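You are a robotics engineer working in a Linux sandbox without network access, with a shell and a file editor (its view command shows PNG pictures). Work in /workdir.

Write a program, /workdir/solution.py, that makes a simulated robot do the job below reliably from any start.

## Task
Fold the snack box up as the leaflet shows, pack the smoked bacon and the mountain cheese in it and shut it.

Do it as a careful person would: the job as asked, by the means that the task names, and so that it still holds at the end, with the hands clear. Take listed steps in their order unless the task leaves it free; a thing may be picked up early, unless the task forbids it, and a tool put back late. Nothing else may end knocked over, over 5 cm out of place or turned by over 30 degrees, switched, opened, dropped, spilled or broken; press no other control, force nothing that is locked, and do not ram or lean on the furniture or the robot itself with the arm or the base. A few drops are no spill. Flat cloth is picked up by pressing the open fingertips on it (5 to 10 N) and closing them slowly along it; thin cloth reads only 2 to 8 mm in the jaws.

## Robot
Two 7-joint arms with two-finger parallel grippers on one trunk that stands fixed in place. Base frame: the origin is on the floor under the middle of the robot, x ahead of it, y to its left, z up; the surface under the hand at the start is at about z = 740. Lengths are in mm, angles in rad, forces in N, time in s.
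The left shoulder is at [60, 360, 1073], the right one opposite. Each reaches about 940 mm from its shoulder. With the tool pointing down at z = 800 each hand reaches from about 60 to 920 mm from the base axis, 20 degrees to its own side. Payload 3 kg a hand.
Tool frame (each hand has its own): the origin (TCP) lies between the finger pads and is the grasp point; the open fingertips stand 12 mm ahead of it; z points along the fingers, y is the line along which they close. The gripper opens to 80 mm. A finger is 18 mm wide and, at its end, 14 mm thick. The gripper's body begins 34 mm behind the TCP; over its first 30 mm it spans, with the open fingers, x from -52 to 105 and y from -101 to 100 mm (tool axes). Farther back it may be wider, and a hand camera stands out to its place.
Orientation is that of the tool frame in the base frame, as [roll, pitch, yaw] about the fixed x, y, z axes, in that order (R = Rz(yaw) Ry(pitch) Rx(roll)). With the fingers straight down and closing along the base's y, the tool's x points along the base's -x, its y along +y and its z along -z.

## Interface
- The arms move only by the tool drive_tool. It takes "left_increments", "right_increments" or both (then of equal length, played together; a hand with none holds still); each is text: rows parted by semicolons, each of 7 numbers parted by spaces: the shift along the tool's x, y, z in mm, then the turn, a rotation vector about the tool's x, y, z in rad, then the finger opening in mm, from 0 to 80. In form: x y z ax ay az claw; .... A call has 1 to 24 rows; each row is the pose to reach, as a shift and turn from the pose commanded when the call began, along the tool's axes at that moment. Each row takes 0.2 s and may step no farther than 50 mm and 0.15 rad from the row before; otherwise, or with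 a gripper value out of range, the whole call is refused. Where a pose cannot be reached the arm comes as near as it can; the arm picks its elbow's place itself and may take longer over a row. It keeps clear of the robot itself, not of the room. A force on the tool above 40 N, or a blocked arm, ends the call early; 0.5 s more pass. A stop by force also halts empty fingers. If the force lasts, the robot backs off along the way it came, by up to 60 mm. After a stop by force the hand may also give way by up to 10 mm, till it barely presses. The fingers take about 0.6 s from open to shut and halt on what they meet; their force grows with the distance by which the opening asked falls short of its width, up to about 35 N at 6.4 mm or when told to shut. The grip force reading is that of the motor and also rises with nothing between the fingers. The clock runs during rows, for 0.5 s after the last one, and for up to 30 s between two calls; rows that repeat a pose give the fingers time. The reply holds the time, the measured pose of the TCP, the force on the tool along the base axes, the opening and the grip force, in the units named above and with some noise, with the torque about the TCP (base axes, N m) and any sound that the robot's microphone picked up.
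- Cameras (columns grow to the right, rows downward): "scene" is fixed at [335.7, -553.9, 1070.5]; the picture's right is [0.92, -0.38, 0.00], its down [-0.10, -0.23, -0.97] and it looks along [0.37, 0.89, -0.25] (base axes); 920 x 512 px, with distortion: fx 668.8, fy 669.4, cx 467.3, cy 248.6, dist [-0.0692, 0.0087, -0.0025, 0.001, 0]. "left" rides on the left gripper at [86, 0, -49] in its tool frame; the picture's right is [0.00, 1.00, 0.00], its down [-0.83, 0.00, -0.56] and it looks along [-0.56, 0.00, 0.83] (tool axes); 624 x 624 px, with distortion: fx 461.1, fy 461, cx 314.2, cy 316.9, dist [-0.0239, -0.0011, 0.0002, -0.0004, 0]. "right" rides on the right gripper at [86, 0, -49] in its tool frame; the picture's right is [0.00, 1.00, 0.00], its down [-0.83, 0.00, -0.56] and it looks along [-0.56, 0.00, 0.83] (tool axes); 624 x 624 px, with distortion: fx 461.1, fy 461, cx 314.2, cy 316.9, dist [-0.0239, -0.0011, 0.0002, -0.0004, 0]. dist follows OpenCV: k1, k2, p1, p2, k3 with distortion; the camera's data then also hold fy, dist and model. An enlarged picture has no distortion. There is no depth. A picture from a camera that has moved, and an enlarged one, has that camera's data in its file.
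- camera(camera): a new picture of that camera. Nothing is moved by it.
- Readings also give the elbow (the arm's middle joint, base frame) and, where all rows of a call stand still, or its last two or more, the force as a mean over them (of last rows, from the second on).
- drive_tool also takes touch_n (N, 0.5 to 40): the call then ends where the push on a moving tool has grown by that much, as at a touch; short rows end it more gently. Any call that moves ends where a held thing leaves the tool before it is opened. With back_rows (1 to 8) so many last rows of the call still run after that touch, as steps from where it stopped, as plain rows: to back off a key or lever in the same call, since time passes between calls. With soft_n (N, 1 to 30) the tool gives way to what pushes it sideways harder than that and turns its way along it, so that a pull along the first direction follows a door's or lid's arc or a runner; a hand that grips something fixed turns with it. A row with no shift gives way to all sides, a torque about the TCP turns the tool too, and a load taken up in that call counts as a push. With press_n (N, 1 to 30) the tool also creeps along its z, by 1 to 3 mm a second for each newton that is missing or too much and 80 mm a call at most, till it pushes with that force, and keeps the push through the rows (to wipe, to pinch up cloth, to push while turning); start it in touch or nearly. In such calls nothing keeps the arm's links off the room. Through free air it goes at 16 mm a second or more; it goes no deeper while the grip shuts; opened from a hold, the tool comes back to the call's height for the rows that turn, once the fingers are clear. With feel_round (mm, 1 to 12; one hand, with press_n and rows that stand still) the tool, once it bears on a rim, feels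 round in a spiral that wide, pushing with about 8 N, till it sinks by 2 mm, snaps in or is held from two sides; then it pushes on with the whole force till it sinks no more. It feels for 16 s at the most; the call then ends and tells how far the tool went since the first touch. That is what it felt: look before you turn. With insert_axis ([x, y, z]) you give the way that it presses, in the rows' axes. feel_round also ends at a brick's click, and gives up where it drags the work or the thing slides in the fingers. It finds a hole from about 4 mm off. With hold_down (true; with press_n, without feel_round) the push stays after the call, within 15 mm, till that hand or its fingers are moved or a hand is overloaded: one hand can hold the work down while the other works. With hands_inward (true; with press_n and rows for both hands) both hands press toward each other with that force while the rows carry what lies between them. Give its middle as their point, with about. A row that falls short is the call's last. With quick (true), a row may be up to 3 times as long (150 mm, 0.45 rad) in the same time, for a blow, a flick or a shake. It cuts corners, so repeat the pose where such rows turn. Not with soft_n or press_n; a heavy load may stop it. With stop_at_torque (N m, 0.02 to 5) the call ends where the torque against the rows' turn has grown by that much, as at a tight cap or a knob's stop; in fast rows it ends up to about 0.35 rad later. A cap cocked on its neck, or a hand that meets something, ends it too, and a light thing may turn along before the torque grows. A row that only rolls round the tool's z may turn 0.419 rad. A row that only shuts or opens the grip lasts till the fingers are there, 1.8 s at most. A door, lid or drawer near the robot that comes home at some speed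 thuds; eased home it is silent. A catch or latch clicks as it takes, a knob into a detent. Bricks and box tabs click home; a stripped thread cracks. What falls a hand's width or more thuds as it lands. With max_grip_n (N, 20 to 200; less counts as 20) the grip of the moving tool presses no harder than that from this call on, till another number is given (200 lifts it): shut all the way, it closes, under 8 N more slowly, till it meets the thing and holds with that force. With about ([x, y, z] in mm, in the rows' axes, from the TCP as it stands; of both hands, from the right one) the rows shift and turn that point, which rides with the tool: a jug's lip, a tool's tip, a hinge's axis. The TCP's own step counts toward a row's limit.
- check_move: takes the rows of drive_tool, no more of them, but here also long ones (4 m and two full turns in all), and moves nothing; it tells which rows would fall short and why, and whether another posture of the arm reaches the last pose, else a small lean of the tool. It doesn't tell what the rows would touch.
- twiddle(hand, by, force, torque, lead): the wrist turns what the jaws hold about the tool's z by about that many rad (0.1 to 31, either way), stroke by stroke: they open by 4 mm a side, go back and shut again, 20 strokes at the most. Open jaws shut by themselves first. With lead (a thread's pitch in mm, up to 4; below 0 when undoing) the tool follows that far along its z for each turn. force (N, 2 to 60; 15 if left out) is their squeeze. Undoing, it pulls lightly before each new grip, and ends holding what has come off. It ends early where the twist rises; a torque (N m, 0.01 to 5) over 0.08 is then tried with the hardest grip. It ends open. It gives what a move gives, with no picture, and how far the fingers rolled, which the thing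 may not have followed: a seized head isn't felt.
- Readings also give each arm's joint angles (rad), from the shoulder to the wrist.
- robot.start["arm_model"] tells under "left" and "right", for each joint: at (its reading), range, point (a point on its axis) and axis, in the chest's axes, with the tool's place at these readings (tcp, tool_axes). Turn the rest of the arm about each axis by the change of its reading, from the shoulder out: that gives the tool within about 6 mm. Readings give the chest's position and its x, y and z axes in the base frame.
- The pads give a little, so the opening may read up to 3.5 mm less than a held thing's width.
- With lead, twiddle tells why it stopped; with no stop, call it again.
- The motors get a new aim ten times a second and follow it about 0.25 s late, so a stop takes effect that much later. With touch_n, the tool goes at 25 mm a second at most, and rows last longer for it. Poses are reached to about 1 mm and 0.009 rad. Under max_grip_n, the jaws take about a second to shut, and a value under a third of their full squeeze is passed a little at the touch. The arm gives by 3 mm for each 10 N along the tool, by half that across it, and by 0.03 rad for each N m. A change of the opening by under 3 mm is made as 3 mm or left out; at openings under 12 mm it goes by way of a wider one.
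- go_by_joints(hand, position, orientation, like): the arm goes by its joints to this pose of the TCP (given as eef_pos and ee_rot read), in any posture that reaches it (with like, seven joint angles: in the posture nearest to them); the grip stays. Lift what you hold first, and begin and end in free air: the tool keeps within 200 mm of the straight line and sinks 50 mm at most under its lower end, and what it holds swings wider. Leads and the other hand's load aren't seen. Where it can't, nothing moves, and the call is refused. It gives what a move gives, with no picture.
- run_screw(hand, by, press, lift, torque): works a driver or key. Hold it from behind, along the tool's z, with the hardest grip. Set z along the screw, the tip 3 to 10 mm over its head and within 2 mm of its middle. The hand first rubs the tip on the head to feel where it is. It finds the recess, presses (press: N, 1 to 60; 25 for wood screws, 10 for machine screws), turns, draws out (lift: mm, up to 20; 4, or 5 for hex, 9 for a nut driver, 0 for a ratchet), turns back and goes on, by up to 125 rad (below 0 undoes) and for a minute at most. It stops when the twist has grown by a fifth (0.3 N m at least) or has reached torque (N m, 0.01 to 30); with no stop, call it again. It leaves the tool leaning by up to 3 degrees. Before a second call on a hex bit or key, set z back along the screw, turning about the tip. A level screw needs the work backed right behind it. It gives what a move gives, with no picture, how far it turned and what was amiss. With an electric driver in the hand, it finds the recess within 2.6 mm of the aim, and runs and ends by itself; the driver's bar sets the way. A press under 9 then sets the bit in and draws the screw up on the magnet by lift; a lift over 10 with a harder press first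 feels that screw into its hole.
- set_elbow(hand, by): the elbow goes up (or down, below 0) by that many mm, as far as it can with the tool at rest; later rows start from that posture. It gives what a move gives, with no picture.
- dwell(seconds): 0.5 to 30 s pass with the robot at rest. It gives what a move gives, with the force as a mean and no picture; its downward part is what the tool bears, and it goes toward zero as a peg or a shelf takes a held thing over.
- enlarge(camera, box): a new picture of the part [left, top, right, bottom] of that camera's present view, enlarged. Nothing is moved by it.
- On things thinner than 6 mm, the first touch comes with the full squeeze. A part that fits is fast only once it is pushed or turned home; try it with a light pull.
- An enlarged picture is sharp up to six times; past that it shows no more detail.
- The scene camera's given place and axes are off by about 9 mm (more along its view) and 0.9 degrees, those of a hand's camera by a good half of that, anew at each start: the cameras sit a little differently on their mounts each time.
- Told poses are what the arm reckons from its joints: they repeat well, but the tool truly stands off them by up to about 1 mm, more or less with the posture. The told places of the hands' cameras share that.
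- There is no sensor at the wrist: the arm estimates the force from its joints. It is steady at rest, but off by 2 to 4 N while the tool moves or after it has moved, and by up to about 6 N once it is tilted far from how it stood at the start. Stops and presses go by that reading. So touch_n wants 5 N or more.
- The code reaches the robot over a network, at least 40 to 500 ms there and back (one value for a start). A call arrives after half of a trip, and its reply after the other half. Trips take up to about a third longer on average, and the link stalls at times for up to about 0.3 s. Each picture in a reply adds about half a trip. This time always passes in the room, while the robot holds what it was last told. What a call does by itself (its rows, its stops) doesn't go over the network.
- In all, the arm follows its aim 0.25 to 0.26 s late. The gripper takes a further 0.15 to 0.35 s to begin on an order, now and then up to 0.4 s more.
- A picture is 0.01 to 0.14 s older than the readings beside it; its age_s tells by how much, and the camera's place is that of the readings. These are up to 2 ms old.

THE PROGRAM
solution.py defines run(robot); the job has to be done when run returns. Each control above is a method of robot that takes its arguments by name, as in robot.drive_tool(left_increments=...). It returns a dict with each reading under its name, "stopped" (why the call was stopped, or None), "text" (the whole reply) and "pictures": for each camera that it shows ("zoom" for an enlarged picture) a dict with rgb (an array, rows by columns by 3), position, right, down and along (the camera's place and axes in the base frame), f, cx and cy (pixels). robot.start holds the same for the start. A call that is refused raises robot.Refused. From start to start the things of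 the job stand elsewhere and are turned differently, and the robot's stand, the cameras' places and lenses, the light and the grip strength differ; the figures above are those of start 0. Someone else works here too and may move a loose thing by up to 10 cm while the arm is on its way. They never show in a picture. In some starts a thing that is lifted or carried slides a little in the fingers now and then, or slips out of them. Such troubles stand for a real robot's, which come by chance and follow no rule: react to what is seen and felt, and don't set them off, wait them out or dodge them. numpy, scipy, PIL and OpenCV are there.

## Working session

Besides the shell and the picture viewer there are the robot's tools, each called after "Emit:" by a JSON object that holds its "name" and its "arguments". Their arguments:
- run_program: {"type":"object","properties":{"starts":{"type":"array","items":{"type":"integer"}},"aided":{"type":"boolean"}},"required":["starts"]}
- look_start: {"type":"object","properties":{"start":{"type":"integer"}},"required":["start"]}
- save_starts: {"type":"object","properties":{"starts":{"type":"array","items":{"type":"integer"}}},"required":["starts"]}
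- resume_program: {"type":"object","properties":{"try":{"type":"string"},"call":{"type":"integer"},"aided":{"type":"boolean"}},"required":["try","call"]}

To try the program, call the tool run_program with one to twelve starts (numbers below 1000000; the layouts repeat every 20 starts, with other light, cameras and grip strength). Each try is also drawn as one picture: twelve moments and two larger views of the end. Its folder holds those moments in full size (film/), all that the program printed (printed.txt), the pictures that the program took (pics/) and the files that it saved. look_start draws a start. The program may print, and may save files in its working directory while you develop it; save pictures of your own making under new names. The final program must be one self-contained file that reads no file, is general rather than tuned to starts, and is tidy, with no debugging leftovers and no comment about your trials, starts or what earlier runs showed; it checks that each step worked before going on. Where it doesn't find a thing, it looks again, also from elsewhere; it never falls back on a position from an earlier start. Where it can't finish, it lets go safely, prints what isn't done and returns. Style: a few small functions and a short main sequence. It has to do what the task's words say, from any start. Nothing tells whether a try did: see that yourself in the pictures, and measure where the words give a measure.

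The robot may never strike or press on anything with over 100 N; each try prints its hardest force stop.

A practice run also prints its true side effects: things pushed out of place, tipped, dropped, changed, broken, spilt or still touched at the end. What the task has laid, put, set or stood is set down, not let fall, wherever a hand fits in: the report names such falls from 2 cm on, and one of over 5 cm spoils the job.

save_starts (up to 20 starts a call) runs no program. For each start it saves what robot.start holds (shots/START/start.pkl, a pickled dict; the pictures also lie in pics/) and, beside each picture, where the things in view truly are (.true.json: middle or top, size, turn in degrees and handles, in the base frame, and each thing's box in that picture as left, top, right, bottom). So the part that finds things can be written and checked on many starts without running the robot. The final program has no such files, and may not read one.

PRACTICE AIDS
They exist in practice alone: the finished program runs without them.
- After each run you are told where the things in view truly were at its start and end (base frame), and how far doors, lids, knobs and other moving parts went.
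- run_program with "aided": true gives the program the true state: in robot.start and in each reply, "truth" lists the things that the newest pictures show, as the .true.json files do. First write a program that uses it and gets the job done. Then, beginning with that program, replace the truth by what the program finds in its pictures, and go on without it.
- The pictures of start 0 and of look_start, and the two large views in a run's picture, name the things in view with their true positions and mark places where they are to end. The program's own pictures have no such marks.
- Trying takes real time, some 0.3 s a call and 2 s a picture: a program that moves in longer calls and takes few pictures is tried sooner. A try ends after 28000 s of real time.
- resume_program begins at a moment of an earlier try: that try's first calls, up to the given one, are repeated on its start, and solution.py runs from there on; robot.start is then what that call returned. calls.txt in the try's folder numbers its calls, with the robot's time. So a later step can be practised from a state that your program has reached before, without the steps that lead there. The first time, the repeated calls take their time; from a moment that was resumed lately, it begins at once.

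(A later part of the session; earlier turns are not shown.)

```bash
cd /workdir; ls; wc -l src/*.py; cat src/mk.sh; cat src/a_base.py
```

```text
dev
geo.py
lay.py
mont.py
pics
runs
shots
solution.py
src
start0
tab.py
view
vis.py
  210 src/a_base.py
   66 src/b_aided.py
   43 src/b_job.py
   38 src/b_model.py
  421 src/c_steps.py
   19 src/chk.py
   40 src/fake.py
  837 total
#!/bin/bash
# mk.sh senses-file [tail-file]
cd /workdir/src; cat a_base.py b_model.py $1 b_job.py c_steps.py $2 > ../solution.py; python -m pyflakes ../solution.py 2>/dev/null; python -c "import ast;ast.parse(open('../solution.py').read())"
"""Fold the snack box from its flat blank, pack the bacon and the cheese in it and shut it.

Box frame: origin on the table under the middle of the base, v toward the lid, u across it
(away from the robot once the box is squared up), z up.  Lengths are in mm, angles in degrees.
"""
import cv2
import numpy as np
from scipy.optimize import least_squares
from scipy.spatial.transform import Rotation

TABLE = 740.0
HANDS = ('left', 'right')
SHOULDER = {'left': (60, 360, TABLE), 'right': (60, -360, TABLE)}
UP = np.array([0., 0., 1.])


class Snag(Exception):
    """A move was stopped or did not have its effect; the step may be tried again."""


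class GiveUp(Exception):
    """The job cannot be finished."""


# ---------------------------------------------------------------- geometry

def vec(*values):
    return np.array(values, float)


def cos(a):
    return np.cos(np.radians(a))


def sin(a):
    return np.sin(np.radians(a))


def unit(v):
    return np.asarray(v, float) / np.linalg.norm(v)


def turn(axis, angle):
    return Rotation.from_rotvec(unit(axis) * np.radians(angle)).as_matrix()


def pose(p, R=np.eye(3)):
    T = np.eye(4)
    T[:3, :3], T[:3, 3] = R, p
    return T


def flat_pose(x, y, yaw):
    return pose((x, y, TABLE), turn(UP, yaw))


def yaw_of(T):
    return np.degrees(np.arctan2(T[1, 0], T[0, 0]))


def at(T, points):
    return np.asarray(points, float) @ T[:3, :3].T + T[:3, 3]


def shifted(T, d):
    return pose(T[:3, 3] + d, T[:3, :3])


def twist(T0, T1):
    return Rotation.from_matrix(T0[:3, :3].T @ T1[:3, :3]).as_rotvec()


def between(T0, T1, s):
    R = T0[:3, :3] @ Rotation.from_rotvec(twist(T0, T1) * s).as_matrix()
    return pose(T0[:3, 3] * (1 - s) + T1[:3, 3] * s, R)


inv = np.linalg.inv


def facing(camera, lean=0, toward=0):
    """Fingers down, the camera's side at one bearing, the wrist leaning toward another."""
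    x = vec(cos(camera), sin(camera), 0)
    return turn((-sin(toward), cos(toward), 0), lean) @ np.c_[x, np.cross(-UP, x), -UP]


def rolled(lean):
    """Fingers closing along v, the wrist leaning toward the lid (below 0: away from it)."""
    return facing(180, lean, 90)


def fingertips(R, opening=0):
    """The outer corners of the fingertips, from the TCP."""
    half = opening / 2 + 14
    return vec(*[(x, y, 12) for x in (-9, 9) for y in (-half, half)]) @ R.T


def tips_at(p, R, opening=0):
    """The pose with the tips centred over p and their lowest corner at its height."""
    c = fingertips(R, opening)
    return pose(vec(*p) - (*c[:, :2].mean(0), c[:, 2].min()), R)


def corner_at(p, R, push, opening=0):
    """The pose with the low fingertip corner that leads along the level direction push at p."""
    c = fingertips(R, opening)
    weight = np.exp(c @ (push[0], push[1], -0.6))
    return pose(vec(*p) - weight @ c / weight.sum(), R)


def against(T, points, p, normal, depth):
    """T moved along a face's normal until points (from the TCP) reach depth past p."""
    return shifted(T, -normal * (depth + ((T[:3, 3] + points - p) @ normal).min()))


# ---------------------------------------------------------------- arms

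class Arms:
    """Drives the hands along ways of poses, given in a frame that follows the box."""

    def __init__(self, robot):
        self.robot, self.reply, self.frame, self.heard = robot, robot.start, np.eye(4), ''
        self.aim = {h: self.measured(h) for h in HANDS}
        self.opening = {h: float(np.clip(self.width(h), 0, 80)) for h in HANDS}

    def measured(self, hand):
        R = Rotation.from_euler('xyz', self.reply[hand + '_ee_rot']).as_matrix()
        return pose(self.reply[hand + '_eef_pos'], R)

    def width(self, hand):
        return self.reply[hand + '_grip_width']

    def force(self, hand):
        return self.frame[:3, :3].T @ self.reply[hand + '_contact_force']

    def now(self, hand):
        return inv(self.frame) @ self.aim[hand]

    def tip_height(self, hand):
        T = self.measured(hand)
        return T[2, 3] + fingertips(T[:3, :3], self.width(hand))[:, 2].min() - TABLE

    def rows(self, hand, way, step):
        """A way holds poses, (pose, opening) pairs and None for a pause."""
        T, w, rows = self.aim[hand], self.opening[hand], []
        for item in way:
            T1, w1 = item if isinstance(item, tuple) else (item, w)
            T1 = T if T1 is None else self.frame @ T1
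            n = max(np.linalg.norm(T1[:3, 3] - T[:3, 3]) / step, np.linalg.norm(twist(T, T1)) / 0.14)
            n = max(1, int(np.ceil(n - 1e-6)))
            rows += [(between(T, T1, k / n), w + (w1 - w) * k / n) for k in range(1, n + 1)]
            T, w = T1, w1
        return rows

    def text(self, hand, rows):
        steps = [(inv(self.aim[hand]) @ T, w) for T, w in rows]
        return '; '.join(' '.join('%.4f' % v for v in (*D[:3, 3], *twist(np.eye(4), D), w))
                         for D, w in steps)

    def go(self, step=40, **args):
        rows = {h: self.rows(h, args.pop(h), step) for h in HANDS if h in args}
        n = max(map(len, rows.values()))
        for k in range(0, n, 24):
            part = {h: (r + r[-1:] * n)[k:min(n, k + 24)] for h, r in rows.items()}
            self.reply = self.robot.drive_tool(
                **{h + '_increments': self.text(h, r) for h, r in part.items()}, **args)
            self.heard += self.reply['text'].partition('heard:')[2].partition('\n')[0]
            for h, r in part.items():
                self.aim[h], self.opening[h] = r[-1]
            if self.reply['stopped'] or 'out of reach' in self.reply['text']:
                self.aim = {h: self.measured(h) for h in HANDS}
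                raise Snag(self.reply['stopped'] or 'a pose is out of reach')

    def wait(self, seconds):
        self.reply = self.robot.dwell(seconds=seconds)

    def level(self, T, opening, height):
        """T raised, if need be, until the fingertips are at that height."""
        lowest = T[2, 3] + fingertips(T[:3, :3], opening)[:, 2].min()
        return shifted(T, UP * max(0, height - lowest))

    def rise(self, hand, height=80):
        return [self.level(self.now(hand), self.opening[hand], height), None]

    def hover(self, hand, T, opening, height=80):
        """The way up, across and to a halt above T."""
        return self.rise(hand, min(height, 80)) + [(self.level(T, opening, height), opening), None, None]

    def hop(self, hand, T, opening, height=80):
        """The way over everything to T, slowing down as it lands."""
        drop = self.level(T, opening, height)[2, 3] - T[2, 3]
        landing = [shifted(T, UP * z) for z in (70, 50, 32, 18, 8, 3, 0) if z < drop]
        return self.hover(hand, T, opening, height) + landing

    def hold(self, hand, T, opening, depth):
        """Pin the card under T with the fingertips."""
        pull = unit(at(inv(self.frame), SHOULDER[hand]) - (*T[:2, 3], 0)) * 0.35 * depth
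        self.go(**{hand: self.hop(hand, shifted(T, UP * 8), opening)})
        self.go(**{hand: [shifted(T, UP), shifted(T, pull - UP * depth)]}, step=4)
        if not (0 < self.tip_height(hand) < 7 and self.force(hand)[2] > 7):
            raise Snag('the %s hand did not land on flat card' % hand)

    def skim(self, hand, T):
        """Touch the table at T; returns the height to ask for at which the tip just clears it."""
        self.go(**{hand: [shifted(T, UP * 5), None]}, step=5)
        sag = self.tip_height(hand) - 5
        self.go(**{hand: [shifted(T, UP * -2), None]}, step=4)
        if self.tip_height(hand) > 2.2:
            raise Snag('the %s finger landed on the card' % hand)
        return self.tip_height(hand) + 0.6 - sag
```

```bash
cd /workdir; cat src/b_model.py src/b_aided.py src/b_job.py
```

```text
# ---------------------------------------------------------------- the box

def mirrored(points):
    return [(-u, v) for u, v in points]


def whole(points):
    return points + mirrored(points)[::-1]


SIDE = [(91.5, -94), (139, -94), (139, 94), (91.5, 94)]
FRONT_EAR = [(94, -93.1), (94, -153), (127, -153), (137, -134), (137, -93.1)]
BACK_EAR = [(137, 93.1), (137, 129), (126, 149), (93.5, 149), (93.5, 93.1)]
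WING = [(87, 151.5), (93, 153), (102, 158), (110, 167), (118, 180), (126, 195), (126, 305.5), (87, 321)]
INNER = [(88, -151.5), (85, -198), (68, -198), (66, -201), (33, -201), (31, -198)]

# name: parent, a point of the hinge, the way the panel leads from it, outline (all on the flat blank)
PANELS = {
    'base': (None, (0, 0), (0, 1), whole([(91.5, -96.5), (91.5, 96.5)])),
    'far side': ('base', (91.5, 0), (1, 0), SIDE),
    'near side': ('base', (-91.5, 0), (-1, 0), mirrored(SIDE)),
    'far front ear': ('far side', (0, -93.1), (0, -1), FRONT_EAR),
    'near front ear': ('near side', (0, -93.1), (0, -1), mirrored(FRONT_EAR)),
    'far back ear': ('far side', (0, 93.1), (0, 1), BACK_EAR),
    'near back ear': ('near side', (0, 93.1), (0, 1), mirrored(BACK_EAR)),
    'front wall': ('base', (0, -96.5), (0, -1), whole([(92, -96.5), (92, -144.6)])),
    'wall top': ('front wall', (0, -144.6), (0, -1), whole([(90, -144.6), (90, -151.5)])),
    'inner wall': ('wall top', (0, -151.5), (0, -1), whole(INNER)),
    'back wall': ('base', (0, 96.5), (0, 1), whole([(91, 96.5), (91, 144.5)])),
    'lid': ('back wall', (0, 144.5), (0, 1), whole([(87, 144.5), (87, 327.5)])),
    'far wing': ('lid', (87, 0), (1, 0), WING),
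    'near wing': ('lid', (-87, 0), (-1, 0), mirrored(WING)),
    'flap': ('lid', (0, 327.5), (0, 1), whole([(81, 327.5), (70, 367.5)])),
}
BLANK = vec((-139, -201, 0), (139, -201, 0), (139, 367, 0), (-139, 367, 0))
LENS, SIGHT = vec(86, 0, -49), vec(-0.56, 0, 0.83)


import pickle
np.set_printoptions(precision=1, suppress=True, linewidth=200)
EDGES = [490,335,425,475,350,435,470,395,305,465,400,405,325,455,355,420,420,505,405,310]
BOARDS = [(666,-73),(541,-163),(602,-180),(639,-105),(577,-71),(648,-279),(656,-228),(695,-263),(499,-52),(719,-271),(629,-110),(611,-267),(507,-264),(669,-213),(571,-174),(624,-206),(598,-217),(783,-177),(664,-129),(627,-101)]
def short(n):
    return n.replace('snack box ','').replace('left','near').replace('right','far').replace('lid wing','wing').replace('lid flap','flap').replace('smoked ','').replace('mountain ','').replace('picnic ','')
def true_frame(T):
    b=T['snack box']; yaw=b['yaw']; P=[b['centre'][:2]]; Q=[(0,0)]
    for n,q in (('near side',(-91.5,0)),('far side',(91.5,0)),('front wall',(0,-96.5)),('back wall',(0,96.5))):
        if n in T: P.append(T[n]['pivot'][:2]); Q.append(q)
    if 'back wall' in T and abs(T['back wall']['now'])<3 and 'lid' in T:
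        P.append(T['lid']['pivot'][:2]); Q.append((0,144.5))
        if abs(T['lid']['now'])<3:
            P.append(T['lid']['centre'][:2]); Q.append((0,236.3))
            if 'flap' in T: P.append(T['flap']['pivot'][:2]); Q.append((0,327.5))
    P=np.array(P,float);Q=np.array(Q,float)
    if len(P)>=3:
        p=P-P.mean(0);q=Q-Q.mean(0); y=np.degrees(np.arctan2((q[:,0]*p[:,1]-q[:,1]*p[:,0]).sum(),(p*q).sum()))
        yaw=np.clip(y,yaw-.5,yaw+.5)
    return flat_pose(*(P-Q@turn(UP,yaw)[:2,:2].T).mean(0),yaw)
class Senses:
    def __init__(s,robot):
        s.robot=robot; s.arms=Arms(robot); s.angle={n:0. for n in PANELS}; s.pinned=None; s.T={}; s.n=0; s.log=open('looks.pkl','wb'); s.take(robot.start); s.shown={}
        if robot.start.get('t',0)>5:
            s.T.update(s.truth(robot.camera(camera='scene'))); s.take(robot.start); s.place()
    def truth(s,r): return {short(t['name']):t for t in r.get('truth',[])}
    def take(s,r):
        T=s.truth(r); s.T.update(T)
        if 'snack box' in T: s.arms.frame=true_frame(T)
        s.angle.update({n:t['now'] for n,t in T.items() if n in PANELS and 'now' in t})
        return T
    def place(s):
        s.angle.update({n:t['now'] for n,t in s.T.items() if n in PANELS and 'now' in t})
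        b=s.T['board']; k=np.argmin([np.hypot(x-b['centre'][0],y-b['centre'][1]) for x,y in BOARDS]); s.edge=EDGES[k]
        s.board_side=at(flat_pose(*b['centre'][:2],b['yaw']),[(x,y,0) for x in (-75,75) for y in (-95,95)])[:,1].max()
    def look(s,hand,*names,tag='look'):
        prior=(s.arms.frame.copy(),dict(s.angle))
        r=s.robot.camera(camera=hand); T=s.take(r); p=dict(r['pictures'][hand]); p['rgb']=cv2.imencode('.png',p['rgb'])[1]
        pickle.dump(dict(hand=hand,names=names,tag=tag,pic=p,prior=prior,truth=T,frame=s.arms.frame,angle=dict(s.angle),tool={h:s.arms.measured(h) for h in HANDS},width={h:s.arms.width(h) for h in HANDS},t=s.arms.reply['t']),s.log); s.log.flush()
        new={n:round(a) for n,a in s.angle.items() if abs(a-s.shown.get(n,0))>2.5}; s.shown.update(new); F=s.arms.frame
        d=inv(prior[0])@F
        if new or np.abs(d[:2,3]).max()>3 or abs(yaw_of(d))>1.5: print('%3.0f #%d'%(s.arms.reply['t'],s.n),'moved',np.r_[d[:2,3],yaw_of(d)],' '.join('%s=%d'%(''.join(w[0] for w in n.split()),a) for n,a in new.items()))
        s.n+=1
    def note(s,tag):
        T=s.truth(s.arms.reply); print('   ',tag,[T[n]['now'] for n in ('front wall','wall top','inner wall') if n in T],s.arms.force('right'),s.arms.width('right'))
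    def survey(s):
        arms=s.arms; F=arms.frame; arms.frame=flat_pose(0,0,0)
        arms.go(left=[pose((400,250,340),facing(180,15,0)),None],right=[pose((400,-170,340),facing(180,15,0)),None])
        arms.frame=F
        for h in HANDS: s.look(h,tag='survey')
        s.place()
    def calibrate(s):
        views={'left':((facing(180),(10,60),380),(facing(260,15,90),(0,40),260),(facing(100),(0,40),280)),
               'right':((facing(180,15,270),(10,-30),380),(facing(220,15,270),(0,-30),280),(facing(90,25,270),(0,-40),260))}
        for hand in HANDS:
            for v in views[hand]:
                s.view(hand,*v); s.look(hand,tag='cal')
            s.park(hand)
    def find_food(s,name):
        arms=s.arms; b=at(inv(arms.frame),s.T['board']['centre'])
        s.view('right',rolled(0),b[:2],280); s.look('right',tag='food')
        t=s.T[name]; return inv(arms.frame)@pose((*t['centre'][:2],t['centre'][2]+9.5),turn(UP,t['yaw']))
    def in_box(s,name):
        p=at(inv(s.arms.frame),s.T[name]['centre']); return np.abs(p[:2]).max()<60


# ---------------------------------------------------------------- the state of the job

class Job(Senses):
    """The arms, what is known of the box, and which hand pins it."""

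    def expect(self, name, bent_to):
        self.angle[name] = np.interp(bent_to, (0, 64, 120, 156), (0, 30, 62, 86))

    def view(self, hand, R, target, distance):
        """Aim a hand's camera at a point of the table."""
        T = pose(vec(*target, 0) - R @ (LENS + distance * SIGHT), R)
        self.arms.go(**{hand: self.arms.hover(hand, T, 80)})

    def release(self):
        self.arms.go(**{h: self.arms.rise(h, 100) for h in HANDS}, step=20)
        self.pinned = None

    def park(self, hand):
        rest = LEFT_REST if hand == 'left' else RIGHT_REST
        self.arms.go(**{hand: self.arms.hover(hand, rest, self.arms.opening[hand], 130)})

    def pin(self, hand, T, opening, depth):
        """Hold the box down with one hand, unless it does so already."""
        if self.pinned is not None and np.abs(self.pinned - self.arms.frame @ T).max() < 12:
            return
        self.release()
        self.park('left' if hand == 'right' else 'right')
        self.arms.hold(hand, T, opening, depth)
        self.pinned = self.arms.frame @ T

    def stand_back(self):
        """Let go of whatever is pinched, lift both hands off and look at the box afresh."""
        arms = self.arms
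        for hand in HANDS:
            if arms.opening[hand] == 0 and arms.width(hand) > 1.5:
                arms.go(**{hand: [(None, min(80, arms.width(hand) + 16)), None, None]})
        self.release()
        for hand in HANDS:
            self.park(hand)
        self.view('left', rolled(0), (0, 50), 340)
        self.look('left', *[name for name in PANELS if name != 'base'])
```

```bash
cd /workdir; cat src/c_steps.py
```

```text
# ---------------------------------------------------------------- folding

LEFT_BACK = facing(270, 25, 90)
RIGHT_BACK = facing(90, 35, 270)
LEFT_REST = tips_at((-20, 400, 130), rolled(10))
RIGHT_REST = tips_at((-20, -260, 130), rolled(0))


def retry(job, what, act, done, tries=4):
    """Act and look until done() holds; after a snag both hands come up first."""
    for _ in range(tries):
        try:
            act()
            if done():
                return
            print('%s: not yet' % what)
        except Snag as snag:
            print('%s: %s' % (what, snag))
            job.stand_back()
    raise GiveUp(what)


def square_up(job):
    """Drag the blank with both hands to the table's edge, square to it and clear of the board."""
    arms = job.arms
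    goal = flat_pose(job.edge + 105, job.board_side + 245, 0)
    grips = {'left': tips_at((0, 200, 3), rolled(15)), 'right': tips_at((0, -60, 3), facing(90, 25, 270))}

    def apart():
        return np.linalg.norm(at(goal, BLANK) - at(arms.frame, BLANK), axis=1).max()

    def act():
        arms.go(**{h: arms.hover(h, T, 0, 150) for h, T in grips.items()})
        job.look('left')
        arms.go(**{h: arms.hop(h, shifted(T, UP * 8), 0) for h, T in grips.items()})
        arms.go(**{h: [shifted(T, UP * -7)] for h, T in grips.items()}, step=4)
        n = int(apart() / 7) + 1
        slide = [inv(arms.frame) @ between(arms.frame, goal, k / n) for k in range(1, n + 1)]
        arms.go(**{h: [S @ shifted(T, UP * -7) for S in slide] for h, T in grips.items()})
        arms.frame = goal
        arms.go(**{h: arms.rise(h, 25)[:1] for h in HANDS}, step=8)
        arms.go(left=arms.hover('left', tips_at((0, 120, 0), rolled(0)), 80, 190),
                right=arms.hover('right', RIGHT_REST, 0))
        job.look('left')

    retry(job, 'squaring up the blank', act, lambda: apart() < 14)


def lift_panel(job, hand, name, R, hinge, out, depth, top, wait=0, squeeze=10, overhang=False):
    """Lift a flat panel by its edge with one fingertip and bend it over to the angle top.

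    R(angle) is the hand's orientation.  On the table the edge is first lifted by friction, which
    leaves a gap under it for a second stroke; where it overhangs, the finger starts below it.
    """
    arms, hinge, out = job.arms, vec(*hinge, 0), vec(*out, 0)

    def place(r, z, a=0):
        return corner_at(hinge + out * r + UP * z, R(a), -out)

    def under(a, lap, floor):
        if a > 90:
            return place((depth - 10) * cos(a) - 1.5 * sin(a), 1.5 + (depth - 12.5) * sin(a) + 1.5 * cos(a), a)
        lap = np.interp(a, (30, 80), (lap, 11))
        ramp = min(R(a)[:, 2] @ out / R(a)[2, 2], cos(a) / sin(a + 0.1))
        r = depth * cos(a) + 1.5 * sin(a) - np.interp(a, (25, 60), (squeeze, 3)) - lap * ramp
        return place(r, max(depth * sin(a) - lap, floor), a)

    def stroke(end, lap, floor):
        return [under(a, lap, floor) for a in np.arange(4, end, 190 / depth)]

    start = place(depth + 6, 0)
    arms.go(**{hand: arms.hover(hand, start, 0, 120)})
    job.look(hand)
    arms.go(**{hand: arms.hop(hand, shifted(start, UP * 10), 0)})
    if overhang:
        arms.go(**{hand: [place(depth + 6, -7), under(0, 7, -7)]}, step=4)
        arms.go(**{hand: stroke(91, 7, -7)})
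    else:
        z = arms.skim(hand, start)
        arms.go(**{hand: [place(depth + 6, z), None, place(depth - squeeze, z)]}, step=3)
        arms.go(**{hand: stroke(29, 0, z)})
        arms.go(**{hand: [place(depth + 4, 15), place(depth + 4, z + 1), place(depth - squeeze, z + 1)]}, step=5)
        arms.go(**{hand: stroke(91, 5, z + 1)})
    arms.go(**{hand: [under(a, 0, 0) for a in (*range(96, top, 6), top, top)]})
    if wait:
        arms.wait(wait)
    arms.go(**{hand: [under(a, 12, 0) for a in range(top, min(top - 75, top // 2 - 8), -10)]})
    job.expect(name, top)
    arms.go(**{hand: arms.hover(hand, start, 0, 120)}, step=20)
    job.look(hand, name)


def fold_sides(job):
    arms = job.arms

    def far():
        job.pin('right', tips_at((-55, -25, 3), RIGHT_BACK, 80), 80, 7)
        lift_panel(job, 'left', 'far side', lambda a: LEFT_BACK, (91.5, 25), (1, 0), 47.5, 154, 6)

    def near():
        job.pin('left', tips_at((-10, 50, 3), facing(180, 10, 0), 80), 80, 8)
        lift_panel(job, 'right', 'near side', lambda a: facing(90, 32, 220), (-91.5, -60), (-1, 0),
                   47.5, 156, 6, squeeze=8, overhang=True)

    retry(job, 'the far side', far, lambda: job.angle['far side'] > 76)
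    retry(job, 'the near side', near, lambda: job.angle['near side'] > 76)


def turn_ear(job, hand, name, R, su, sv, top=143):
    """Sweep an ear inward about its upright hinge."""
    arms, tips = job.arms, fingertips(R)

    def behind(a, off=0):
        lean = 32 / np.tan(np.radians(job.angle[PANELS[name][0]]))
        hinge = vec(su * (91.5 + lean), sv * 93.1, 27)
        p = hinge + 36 * vec(-su * sin(a), sv * cos(a), 0)
        return against(tips_at(p, R), tips, p, vec(su * cos(a), sv * sin(a), 0), -1.5 - off)

    arms.go(**{hand: arms.hover(hand, behind(0, 22), 0, 120)})
    job.look(hand)
    arms.go(**{hand: arms.hop(hand, behind(0, 22), 0)})
    arms.go(**{hand: [behind(a) for a in (*range(0, top, 10), top, top)]}, step=8)
    arms.wait(4)
    arms.go(**{hand: [behind(a) for a in range(top, top - 80, -15)] + [None]})
    job.expect(name, top)
    arms.go(**{hand: arms.rise(hand, 120)}, step=20)
    job.look(hand, name)


def fold_ears(job):
    def act(name, su, sv):
        if sv > 0:
            job.pin('right', tips_at((0, -150, 3), RIGHT_BACK, 80), 80, 6)
            turn_ear(job, 'left', name, rolled(8), su, sv)
        else:
            job.pin('left', BACK_PIN, 80, 8)
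            turn_ear(job, 'right', name, rolled(-12), su, sv)

    for name, su, sv in (('near back ear', -1, 1), ('far back ear', 1, 1),
                         ('far front ear', 1, -1), ('near front ear', -1, -1)):
        retry(job, 'the ' + name, lambda: act(name, su, sv), lambda: job.angle[name] > 72)


BACK_PIN = tips_at((0, 132, 3), facing(180, 6, 0), 80)


def curl(wall, top, slope):
    """The inner wall's hinge, and the directions along that wall and out of its outer face."""
    hinge = vec(0, -96.5 - 48.1 * cos(wall) - 6.9 * cos(wall + top), 1.5 + 48.1 * sin(wall) + 6.9 * sin(wall + top))
    return hinge, vec(0, -cos(slope), sin(slope)), vec(0, -sin(slope), -cos(slope))


def behind_front(wall, lap, opening=0, off=0, floor=3):
    """The leading finger behind the inner wall, as the chain curls with the front wall's angle."""
    top = np.interp(wall, (0, 8, 20, 45, 92), (0, 10, 17, 24, 32))
    slope = wall + 1.9 * top
    hinge, along, normal = curl(wall, top, slope)
    R = rolled(-np.interp(slope, (50, 110), (0, 25)))
    depth = np.interp(wall, (0, 20), (7, 4)) - off
    if slope > 90 or opening:
        p = hinge + (46.5 - lap) * along + (1.5 - depth) * normal
    else:
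        p = hinge + 46.5 * along + (0, depth, -lap)
        p[2] = max(floor, p[2])
    return corner_at(p, R, (0, 1), opening)


def astride(slope, slack, r=30):
    """One finger on the inner wall at that slope, the other just outside the front wall."""
    R = rolled(-np.interp(slope, (160, 205), (25, 0)))
    hinge, along, normal = curl(90, np.interp(slope, (150, 200), (62, 90)), slope)
    inner, across = hinge + r * along - 1.5 * normal, R[:, 1]
    opening = (inner[1] + 98 + slack) / across[1]
    return pose(inner - across * opening / 2 - R[:, 2] * 12, R), opening


def raise_front(job):
    """Lift the chain of front wall, wall top and inner wall until it stays curled."""
    arms = job.arms
    start = behind_front(0, 1.5, off=13, floor=0)
    arms.go(right=arms.hover('right', start, 0, 120))
    job.look('right')
    arms.go(right=arms.hop('right', shifted(start, UP * 10), 0))
    z = arms.skim('right', start)
    arms.go(right=[shifted(start, UP * z), None, behind_front(0, 1.5 - z, floor=z)], step=3)
    arms.go(right=[behind_front(a, 2.5, floor=z) for a in np.arange(1, 21, 1.5)])
    arms.go(right=[shifted(start, UP * 30), shifted(start, UP * 4)], step=8)
    arms.go(right=[behind_front(a, 12) for a in (*range(4, 31, 2), *range(33, 61, 3), *range(64, 93, 4))], step=8)
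    arms.go(right=[behind_front(a, 12) for a in (80, 65, 50, 35)] + [behind_front(30, 12, off=10)], step=15)
    job.expect('front wall', 88)


def lock_front(job):
    """Roll the inner wall over between the fingers and push its tabs into the slots."""
    arms = job.arms
    arms.go(right=[shifted(arms.now('right'), (0, -5, 0)), (behind_front(30, 12, 52, off=15), 52), None, None], step=15)
    arms.go(right=[behind_front(a, 12, 52) for a in range(32, 93, 6)], step=8)
    for slope, slack, r in ((165, 5, 30), (180, 3, 30), (195, 2, 30), (210, 1, 30), (225, 1, 30),
                            (240, 1, 40), (250, 1, 40)):
        arms.go(right=[astride(slope, slack, r), None], step=5)
    pinch = pose((0, -93, 22.6), rolled(0))
    arms.go(right=[(pinch, 0), None, None, None], max_grip_n=20)
    pinch = shifted(pinch, UP * 4)
    arms.go(right=[pinch, None], step=2)
    arms.go(right=[None, None, None], max_grip_n=28)
    arms.go(right=[None, None, None], max_grip_n=20)
    arms.heard = ''
    for depth in (6, 12, 15, 18, 20, 22):
        arms.go(right=[shifted(pinch, depth * vec(-0.27, -0.2, -1)), None], step=3)
        job.note('push %d' % depth)
        if 'click' in arms.heard or arms.force('right')[2] > 34:
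            break
    arms.go(right=[pinch, (None, 30), None, None, shifted(pinch, UP * 50), (None, 0), None], step=10)
    if 'click' in arms.heard:
        arms.go(right=[tips_at((0, -93, 53), rolled(0)), tips_at((-4, -96, 38), rolled(0)), None], step=3)
        job.angle.update({'front wall': 90, 'wall top': 84, 'inner wall': 96})
    arms.go(right=arms.rise('right', 120), step=10)


def fold_front(job):
    def act():
        job.pin('left', BACK_PIN, 80, 8)
        raise_front(job)
        lock_front(job)
        job.look('right')

    retry(job, 'the front wall', act, lambda: 'click' in job.arms.heard)


def pinch_front(job, grip):
    """Take the locked front wall between the right fingers."""
    arms = job.arms
    wall = tips_at((0, -93, 27), rolled(0))
    job.release()
    job.park('left')
    arms.go(right=arms.hover('right', wall, 40, 130))
    job.look('right')
    arms.go(right=arms.hop('right', wall, 40) + [(None, 0), None, None], max_grip_n=grip)
    if not 4 < arms.width('right') < 14:
        raise Snag('the front wall is not between the fingers')


def let_go_front(job):
    job.arms.go(right=[(None, 36), None, None] + job.arms.rise('right', 130), step=15)


def slide_box(job):
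    """Bring the lid within reach of the right hand."""
    arms = job.arms
    goal = flat_pose(job.edge + 100, job.board_side + 120, 0)

    def act():
        pinch_front(job, 20)
        arms.go(right=[inv(arms.frame) @ goal @ arms.now('right')], step=12)
        arms.frame = goal
        let_go_front(job)
        job.look('right')

    retry(job, 'sliding the box', act,
          lambda: np.linalg.norm(at(goal, BLANK) - at(arms.frame, BLANK), axis=1).max() < 18)


def crease_lid(job):
    """The wings are bent until they stay square.  The flap keeps its spring: it holds the lid shut."""
    def act(name, R, *where, **how):
        job.pin('right', tips_at((-5, 203, 3), RIGHT_BACK, 56), 56, 8)
        lift_panel(job, 'left', name, R, *where, **how)

    retry(job, 'the near wing',
          lambda: act('near wing', lambda a: facing(270, 30, 118), (-87, 285), (-1, 0), 39, 156, 5, squeeze=7, overhang=True),
          lambda: job.angle['near wing'] > 81)
    job.arms.go(left=[shifted(job.arms.now('left'), (0, 50, 0)), tips_at((130, 335, 120), LEFT_BACK)])
    retry(job, 'the far wing',
          lambda: act('far wing', lambda a: LEFT_BACK, (87, 275), (1, 0), 39, 158, 5),
          lambda: job.angle['far wing'] > 81)
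    retry(job, 'the flap',
          lambda: act('flap', lambda a: rolled(np.interp(a, (30, 90), (0, 22))), (50, 327.5), (0, 1), 40, 120, squeeze=8),
          lambda: job.angle['flap'] > 45)


# ---------------------------------------------------------------- lid and food

def on_lid(wall, slope, d):
    """The point d along the lid, with the back wall at one angle and the lid at that slope."""
    return vec(0, 96.5 + 48 * cos(wall) + d * cos(slope), 1.5 + 48 * sin(wall) + d * sin(slope))


def raise_lid(job):
    """Swing back wall and lid up by the flap, so that they stay half open."""
    arms = job.arms

    def by_flap(slope):
        flap = slope + np.interp(slope, (0, 90), (80, 35))
        return pose(on_lid(0.52 * slope, slope, 183) + 24 * vec(0, cos(flap), sin(flap)), rolled(90 - flap))

    def act():
        pinch_front(job, 25)
        arms.go(left=arms.hover('left', by_flap(0), 44, 130))
        job.look('left')
        arms.go(left=arms.hop('left', shifted(by_flap(0), (0, 4, 0)), 44))
        arms.go(left=[(by_flap(0), 0), None, None], step=8, max_grip_n=20)
        arms.go(left=[by_flap(a) for a in range(2, 93, 4)], step=20)
        arms.wait(4)
        arms.go(left=[by_flap(a) for a in range(88, 37, -6)])
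        T = arms.now('left')
        clear = shifted(T, -60 * T[:3, 2])
        arms.go(left=[(None, 40), None, None, clear, shifted(clear, (0, 100, 0))], step=15)
        job.angle.update({'back wall': 18, 'lid': 20})
        let_go_front(job)
        job.look('right', 'back wall', 'lid')

    retry(job, 'raising the lid', act, lambda: job.angle['back wall'] + job.angle['lid'] > 24)


def pack(job, name, v):
    """Carry a pack of food into the box and set it down across it at v."""
    arms = job.arms

    def act():
        food = job.find_food(name)
        bearing = (yaw_of(food) - 50) % 180 + 50
        grip = tips_at(food[:3, 3] - (0, 0, 15), facing(bearing))
        arms.go(right=arms.hop('right', grip, 72) + [(None, 0), None, None], max_grip_n=20)
        width = arms.width('right')
        if not 42 < width < 60:
            raise Snag('the %s is not between the fingers' % name)
        seat = tips_at((0, v, 8), rolled(0))
        arms.go(right=arms.hop('right', seat, 0, 66), step=25)
        if arms.width('right') < 42:
            raise Snag('the %s slipped out' % name)
        arms.go(right=[(None, width + 10), None, None] + arms.rise('right', 130), step=15)
        job.look('right')

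    retry(job, 'packing the ' + name, act, lambda: job.in_box(name))


def push_lid(wall, slope, d, lean):
    """The leading finger of the open left hand on the lid's outer face."""
    p, R = on_lid(wall, slope, d), rolled(lean)
    finger = vec(*[(0, y, 12) for y in (-54, -40)]) @ R.T
    return against(corner_at(p, R, (0, -1), 80), finger, p, vec(0, sin(slope), -cos(slope)), 0.5)


def swing_lid(slope):
    return push_lid(90, slope, np.interp(slope, (134, 160), (64, 90)), np.interp(slope, (134, 160, 180), (40, 25, 15)))


def push_flap(slope, flap, r, depth=1.5):
    """Both right fingertips on the flap's outer face."""
    a, R = slope + flap, facing(90, 45, 270)
    p, tips = on_lid(90, slope, 183) + r * vec(0, cos(a), sin(a)), fingertips(R, 80)
    return against(pose(p - tips.mean(0), R), tips, p, vec(0, sin(a), -cos(a)), depth)


def stand_back_wall(job, stop):
    """Lift the lid by its edge, then push low on it: the back wall has to stand before the wings
    can pass the ears.  The right hand keeps the box from sliding."""
    arms = job.arms

    def finger(r, a, lean):
        return corner_at((0, 96.5 + r * cos(a), r * sin(a)), rolled(lean), (0, -1), 80)

    entry = finger(205, 18, 30)
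    arms.go(right=arms.hop('right', shifted(stop, (0, -14, 0)), 80) + [None, shifted(stop, (0, -6, 0)), stop])
    arms.go(left=[(shifted(entry, (0, 80, 60)), 80), None, shifted(entry, (0, 80, 0)), None, entry], step=20)
    arms.go(left=[finger(np.interp(a, (40, 75), (205, 195)), a, np.interp(a, (18, 30), (30, 40)))
                  for a in np.arange(21, 81, 3.9)], step=15)
    arms.go(left=[finger(87, 66.7, 40)], step=10)
    arms.go(left=[push_lid(45 + 47 * s, 97 + 37 * s, 48 + 16 * s, 40) for s in np.linspace(0, 1, 13)], step=8)


def tuck_lid(job, stop):
    """Swing the lid down while the right hand folds the flap in behind the front wall."""
    arms = job.arms
    arms.go(left=[swing_lid(a) for a in range(134, 155, 2)], step=15)
    arms.go(right=[shifted(stop, (0, -50, 0)), shifted(stop, (0, -50, 70))], step=15)
    arms.go(left=[swing_lid(a) for a in (156, 158, 160)], right=[push_flap(160, 40, 30, -9)], step=15)
    arms.go(right=[push_flap(160, a, 26) for a in range(45, 111, 5)], step=8)
    slopes = range(161, 172)
    arms.go(left=[swing_lid(a) for a in slopes],
            right=[push_flap(a, 270 - a, np.interp(a, (164, 171), (26, 18))) for a in slopes])
    arms.go(right=[shifted(arms.now('right'), (0, -40, 10))], step=8)
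    arms.go(left=[swing_lid(a) for a in (172, 174, 176, 178, 180, 180)])
    arms.go(left=[shifted(arms.now('left'), (0, 20, 150))], right=[shifted(arms.now('right'), (0, -60, 80))], step=10)


def shut(job):
    stop = corner_at((0, -99, 43), facing(90, 58, 270), (0, 1), 80)

    def act():
        stand_back_wall(job, stop)
        tuck_lid(job, stop)
        job.angle.update({'back wall': 89, 'lid': 91, 'flap': 89})
        job.arms.go(left=[tips_at((0, 60, 200), rolled(0))], right=job.arms.hover('right', RIGHT_REST, 80))
        job.arms.wait(3)
        job.look('left', 'back wall', 'lid')

    retry(job, 'shutting the lid', act, lambda: job.angle['back wall'] > 83 and job.angle['lid'] > 86)


def run(robot):
    job = Job(robot)
    try:
        job.survey()
        square_up(job)
        job.calibrate()
        fold_sides(job)
        fold_ears(job)
        fold_front(job)
        slide_box(job)
        crease_lid(job)
        raise_lid(job)
        pack(job, 'bacon', 42)
        pack(job, 'cheese', -32)
        shut(job)
        print('The box is folded, packed and shut.')
    except (GiveUp, Snag) as what:
        job.stand_back()
        print('Not done: %s, and all that follows it.' % what)
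```

```bash
cd /workdir; src/mk.sh b_aided.py; cat vis.py mont.py
```

```text
import cv2,numpy as np,json
def load(f):
    p=json.load(open(f[:-4]+'.json')); p={k:(np.array(v) if isinstance(v,list) else v) for k,v in p.items()}; p['rgb']=cv2.imread(f)[...,::-1]; return p
def proj(p,P):
    Q=(P-p['position'])@np.array([p['right'],p['down'],p['along']]).T
    a=Q[...,0]/Q[...,2]; b=Q[...,1]/Q[...,2]; k=p.get('dist',np.zeros(5)); r=a*a+b*b; g=1+k[0]*r+k[1]*r*r
    u=p['f']*(a*g+2*k[2]*a*b+k[3]*(r+2*a*a))+p['cx']; v=p.get('fy',p['f'])*(b*g+k[2]*(r+2*b*b)+2*k[3]*a*b)+p['cy']
    u=np.where((Q[...,2]<5)|(r>2),-1,u)
    return np.stack([u,v],-1)
def plane(p,o,e1,e2,r1,r2,s,grid=10):
    a=np.arange(r1[0],r1[1],s); b=np.arange(r2[0],r2[1],s)
    P=np.array(o,float)+a[None,:,None]*np.array(e1)+b[:,None,None]*np.array(e2)
    uv=proj(p,P).astype('f4'); im=cv2.remap(np.ascontiguousarray(p['rgb'][...,::-1]),uv[...,0],uv[...,1],cv2.INTER_CUBIC)
    if grid:
        ov=im.copy()
        for x in np.arange(np.ceil(r1[0]/grid)*grid,r1[1],grid):
            c=int(round((x-r1[0])/s)); cv2.line(ov,(c,0),(c,im.shape[0]),(255,255,255),1)
            if x%(2*grid)==0: cv2.putText(im,'%d'%x,(c-10,12),0,.4,(0,255,0),1)
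        for y in np.arange(np.ceil(r2[0]/grid)*grid,r2[1],grid):
            c=int(round((y-r2[0])/s)); cv2.line(ov,(0,c),(im.shape[1],c),(255,255,255),1)
            if y%(2*grid)==0: cv2.putText(im,'%d'%y,(0,c+4),0,.4,(0,255,0),1)
        im=cv2.addWeighted(im,.8,ov,.2,0)
    return im
import sys,cv2,numpy as np
def mont(files,cols,w,out):
    I=[cv2.imread(f) for f in files]; h=max(int(i.shape[0]*w/i.shape[1]) for i in I); O=[]
    for f,i in zip(files,I):
        o=np.zeros((h,w,3),'u1'); r=cv2.resize(i,(w,int(i.shape[0]*w/i.shape[1])),interpolation=cv2.INTER_AREA); o[:r.shape[0]]=r
        cv2.putText(o,f.split('/')[-1][:-4],(4,16),0,.55,(0,255,0),2); O.append(o)
    while len(O)%cols: O.append(np.zeros_like(O[0]))
    cv2.imwrite(out,np.vstack([np.hstack(O[k:k+cols]) for k in range(0,len(O),cols)]))
if __name__=='__main__': mont(sys.argv[3:],int(sys.argv[1]),int(sys.argv[2]),'/workdir/view/m.png')
```

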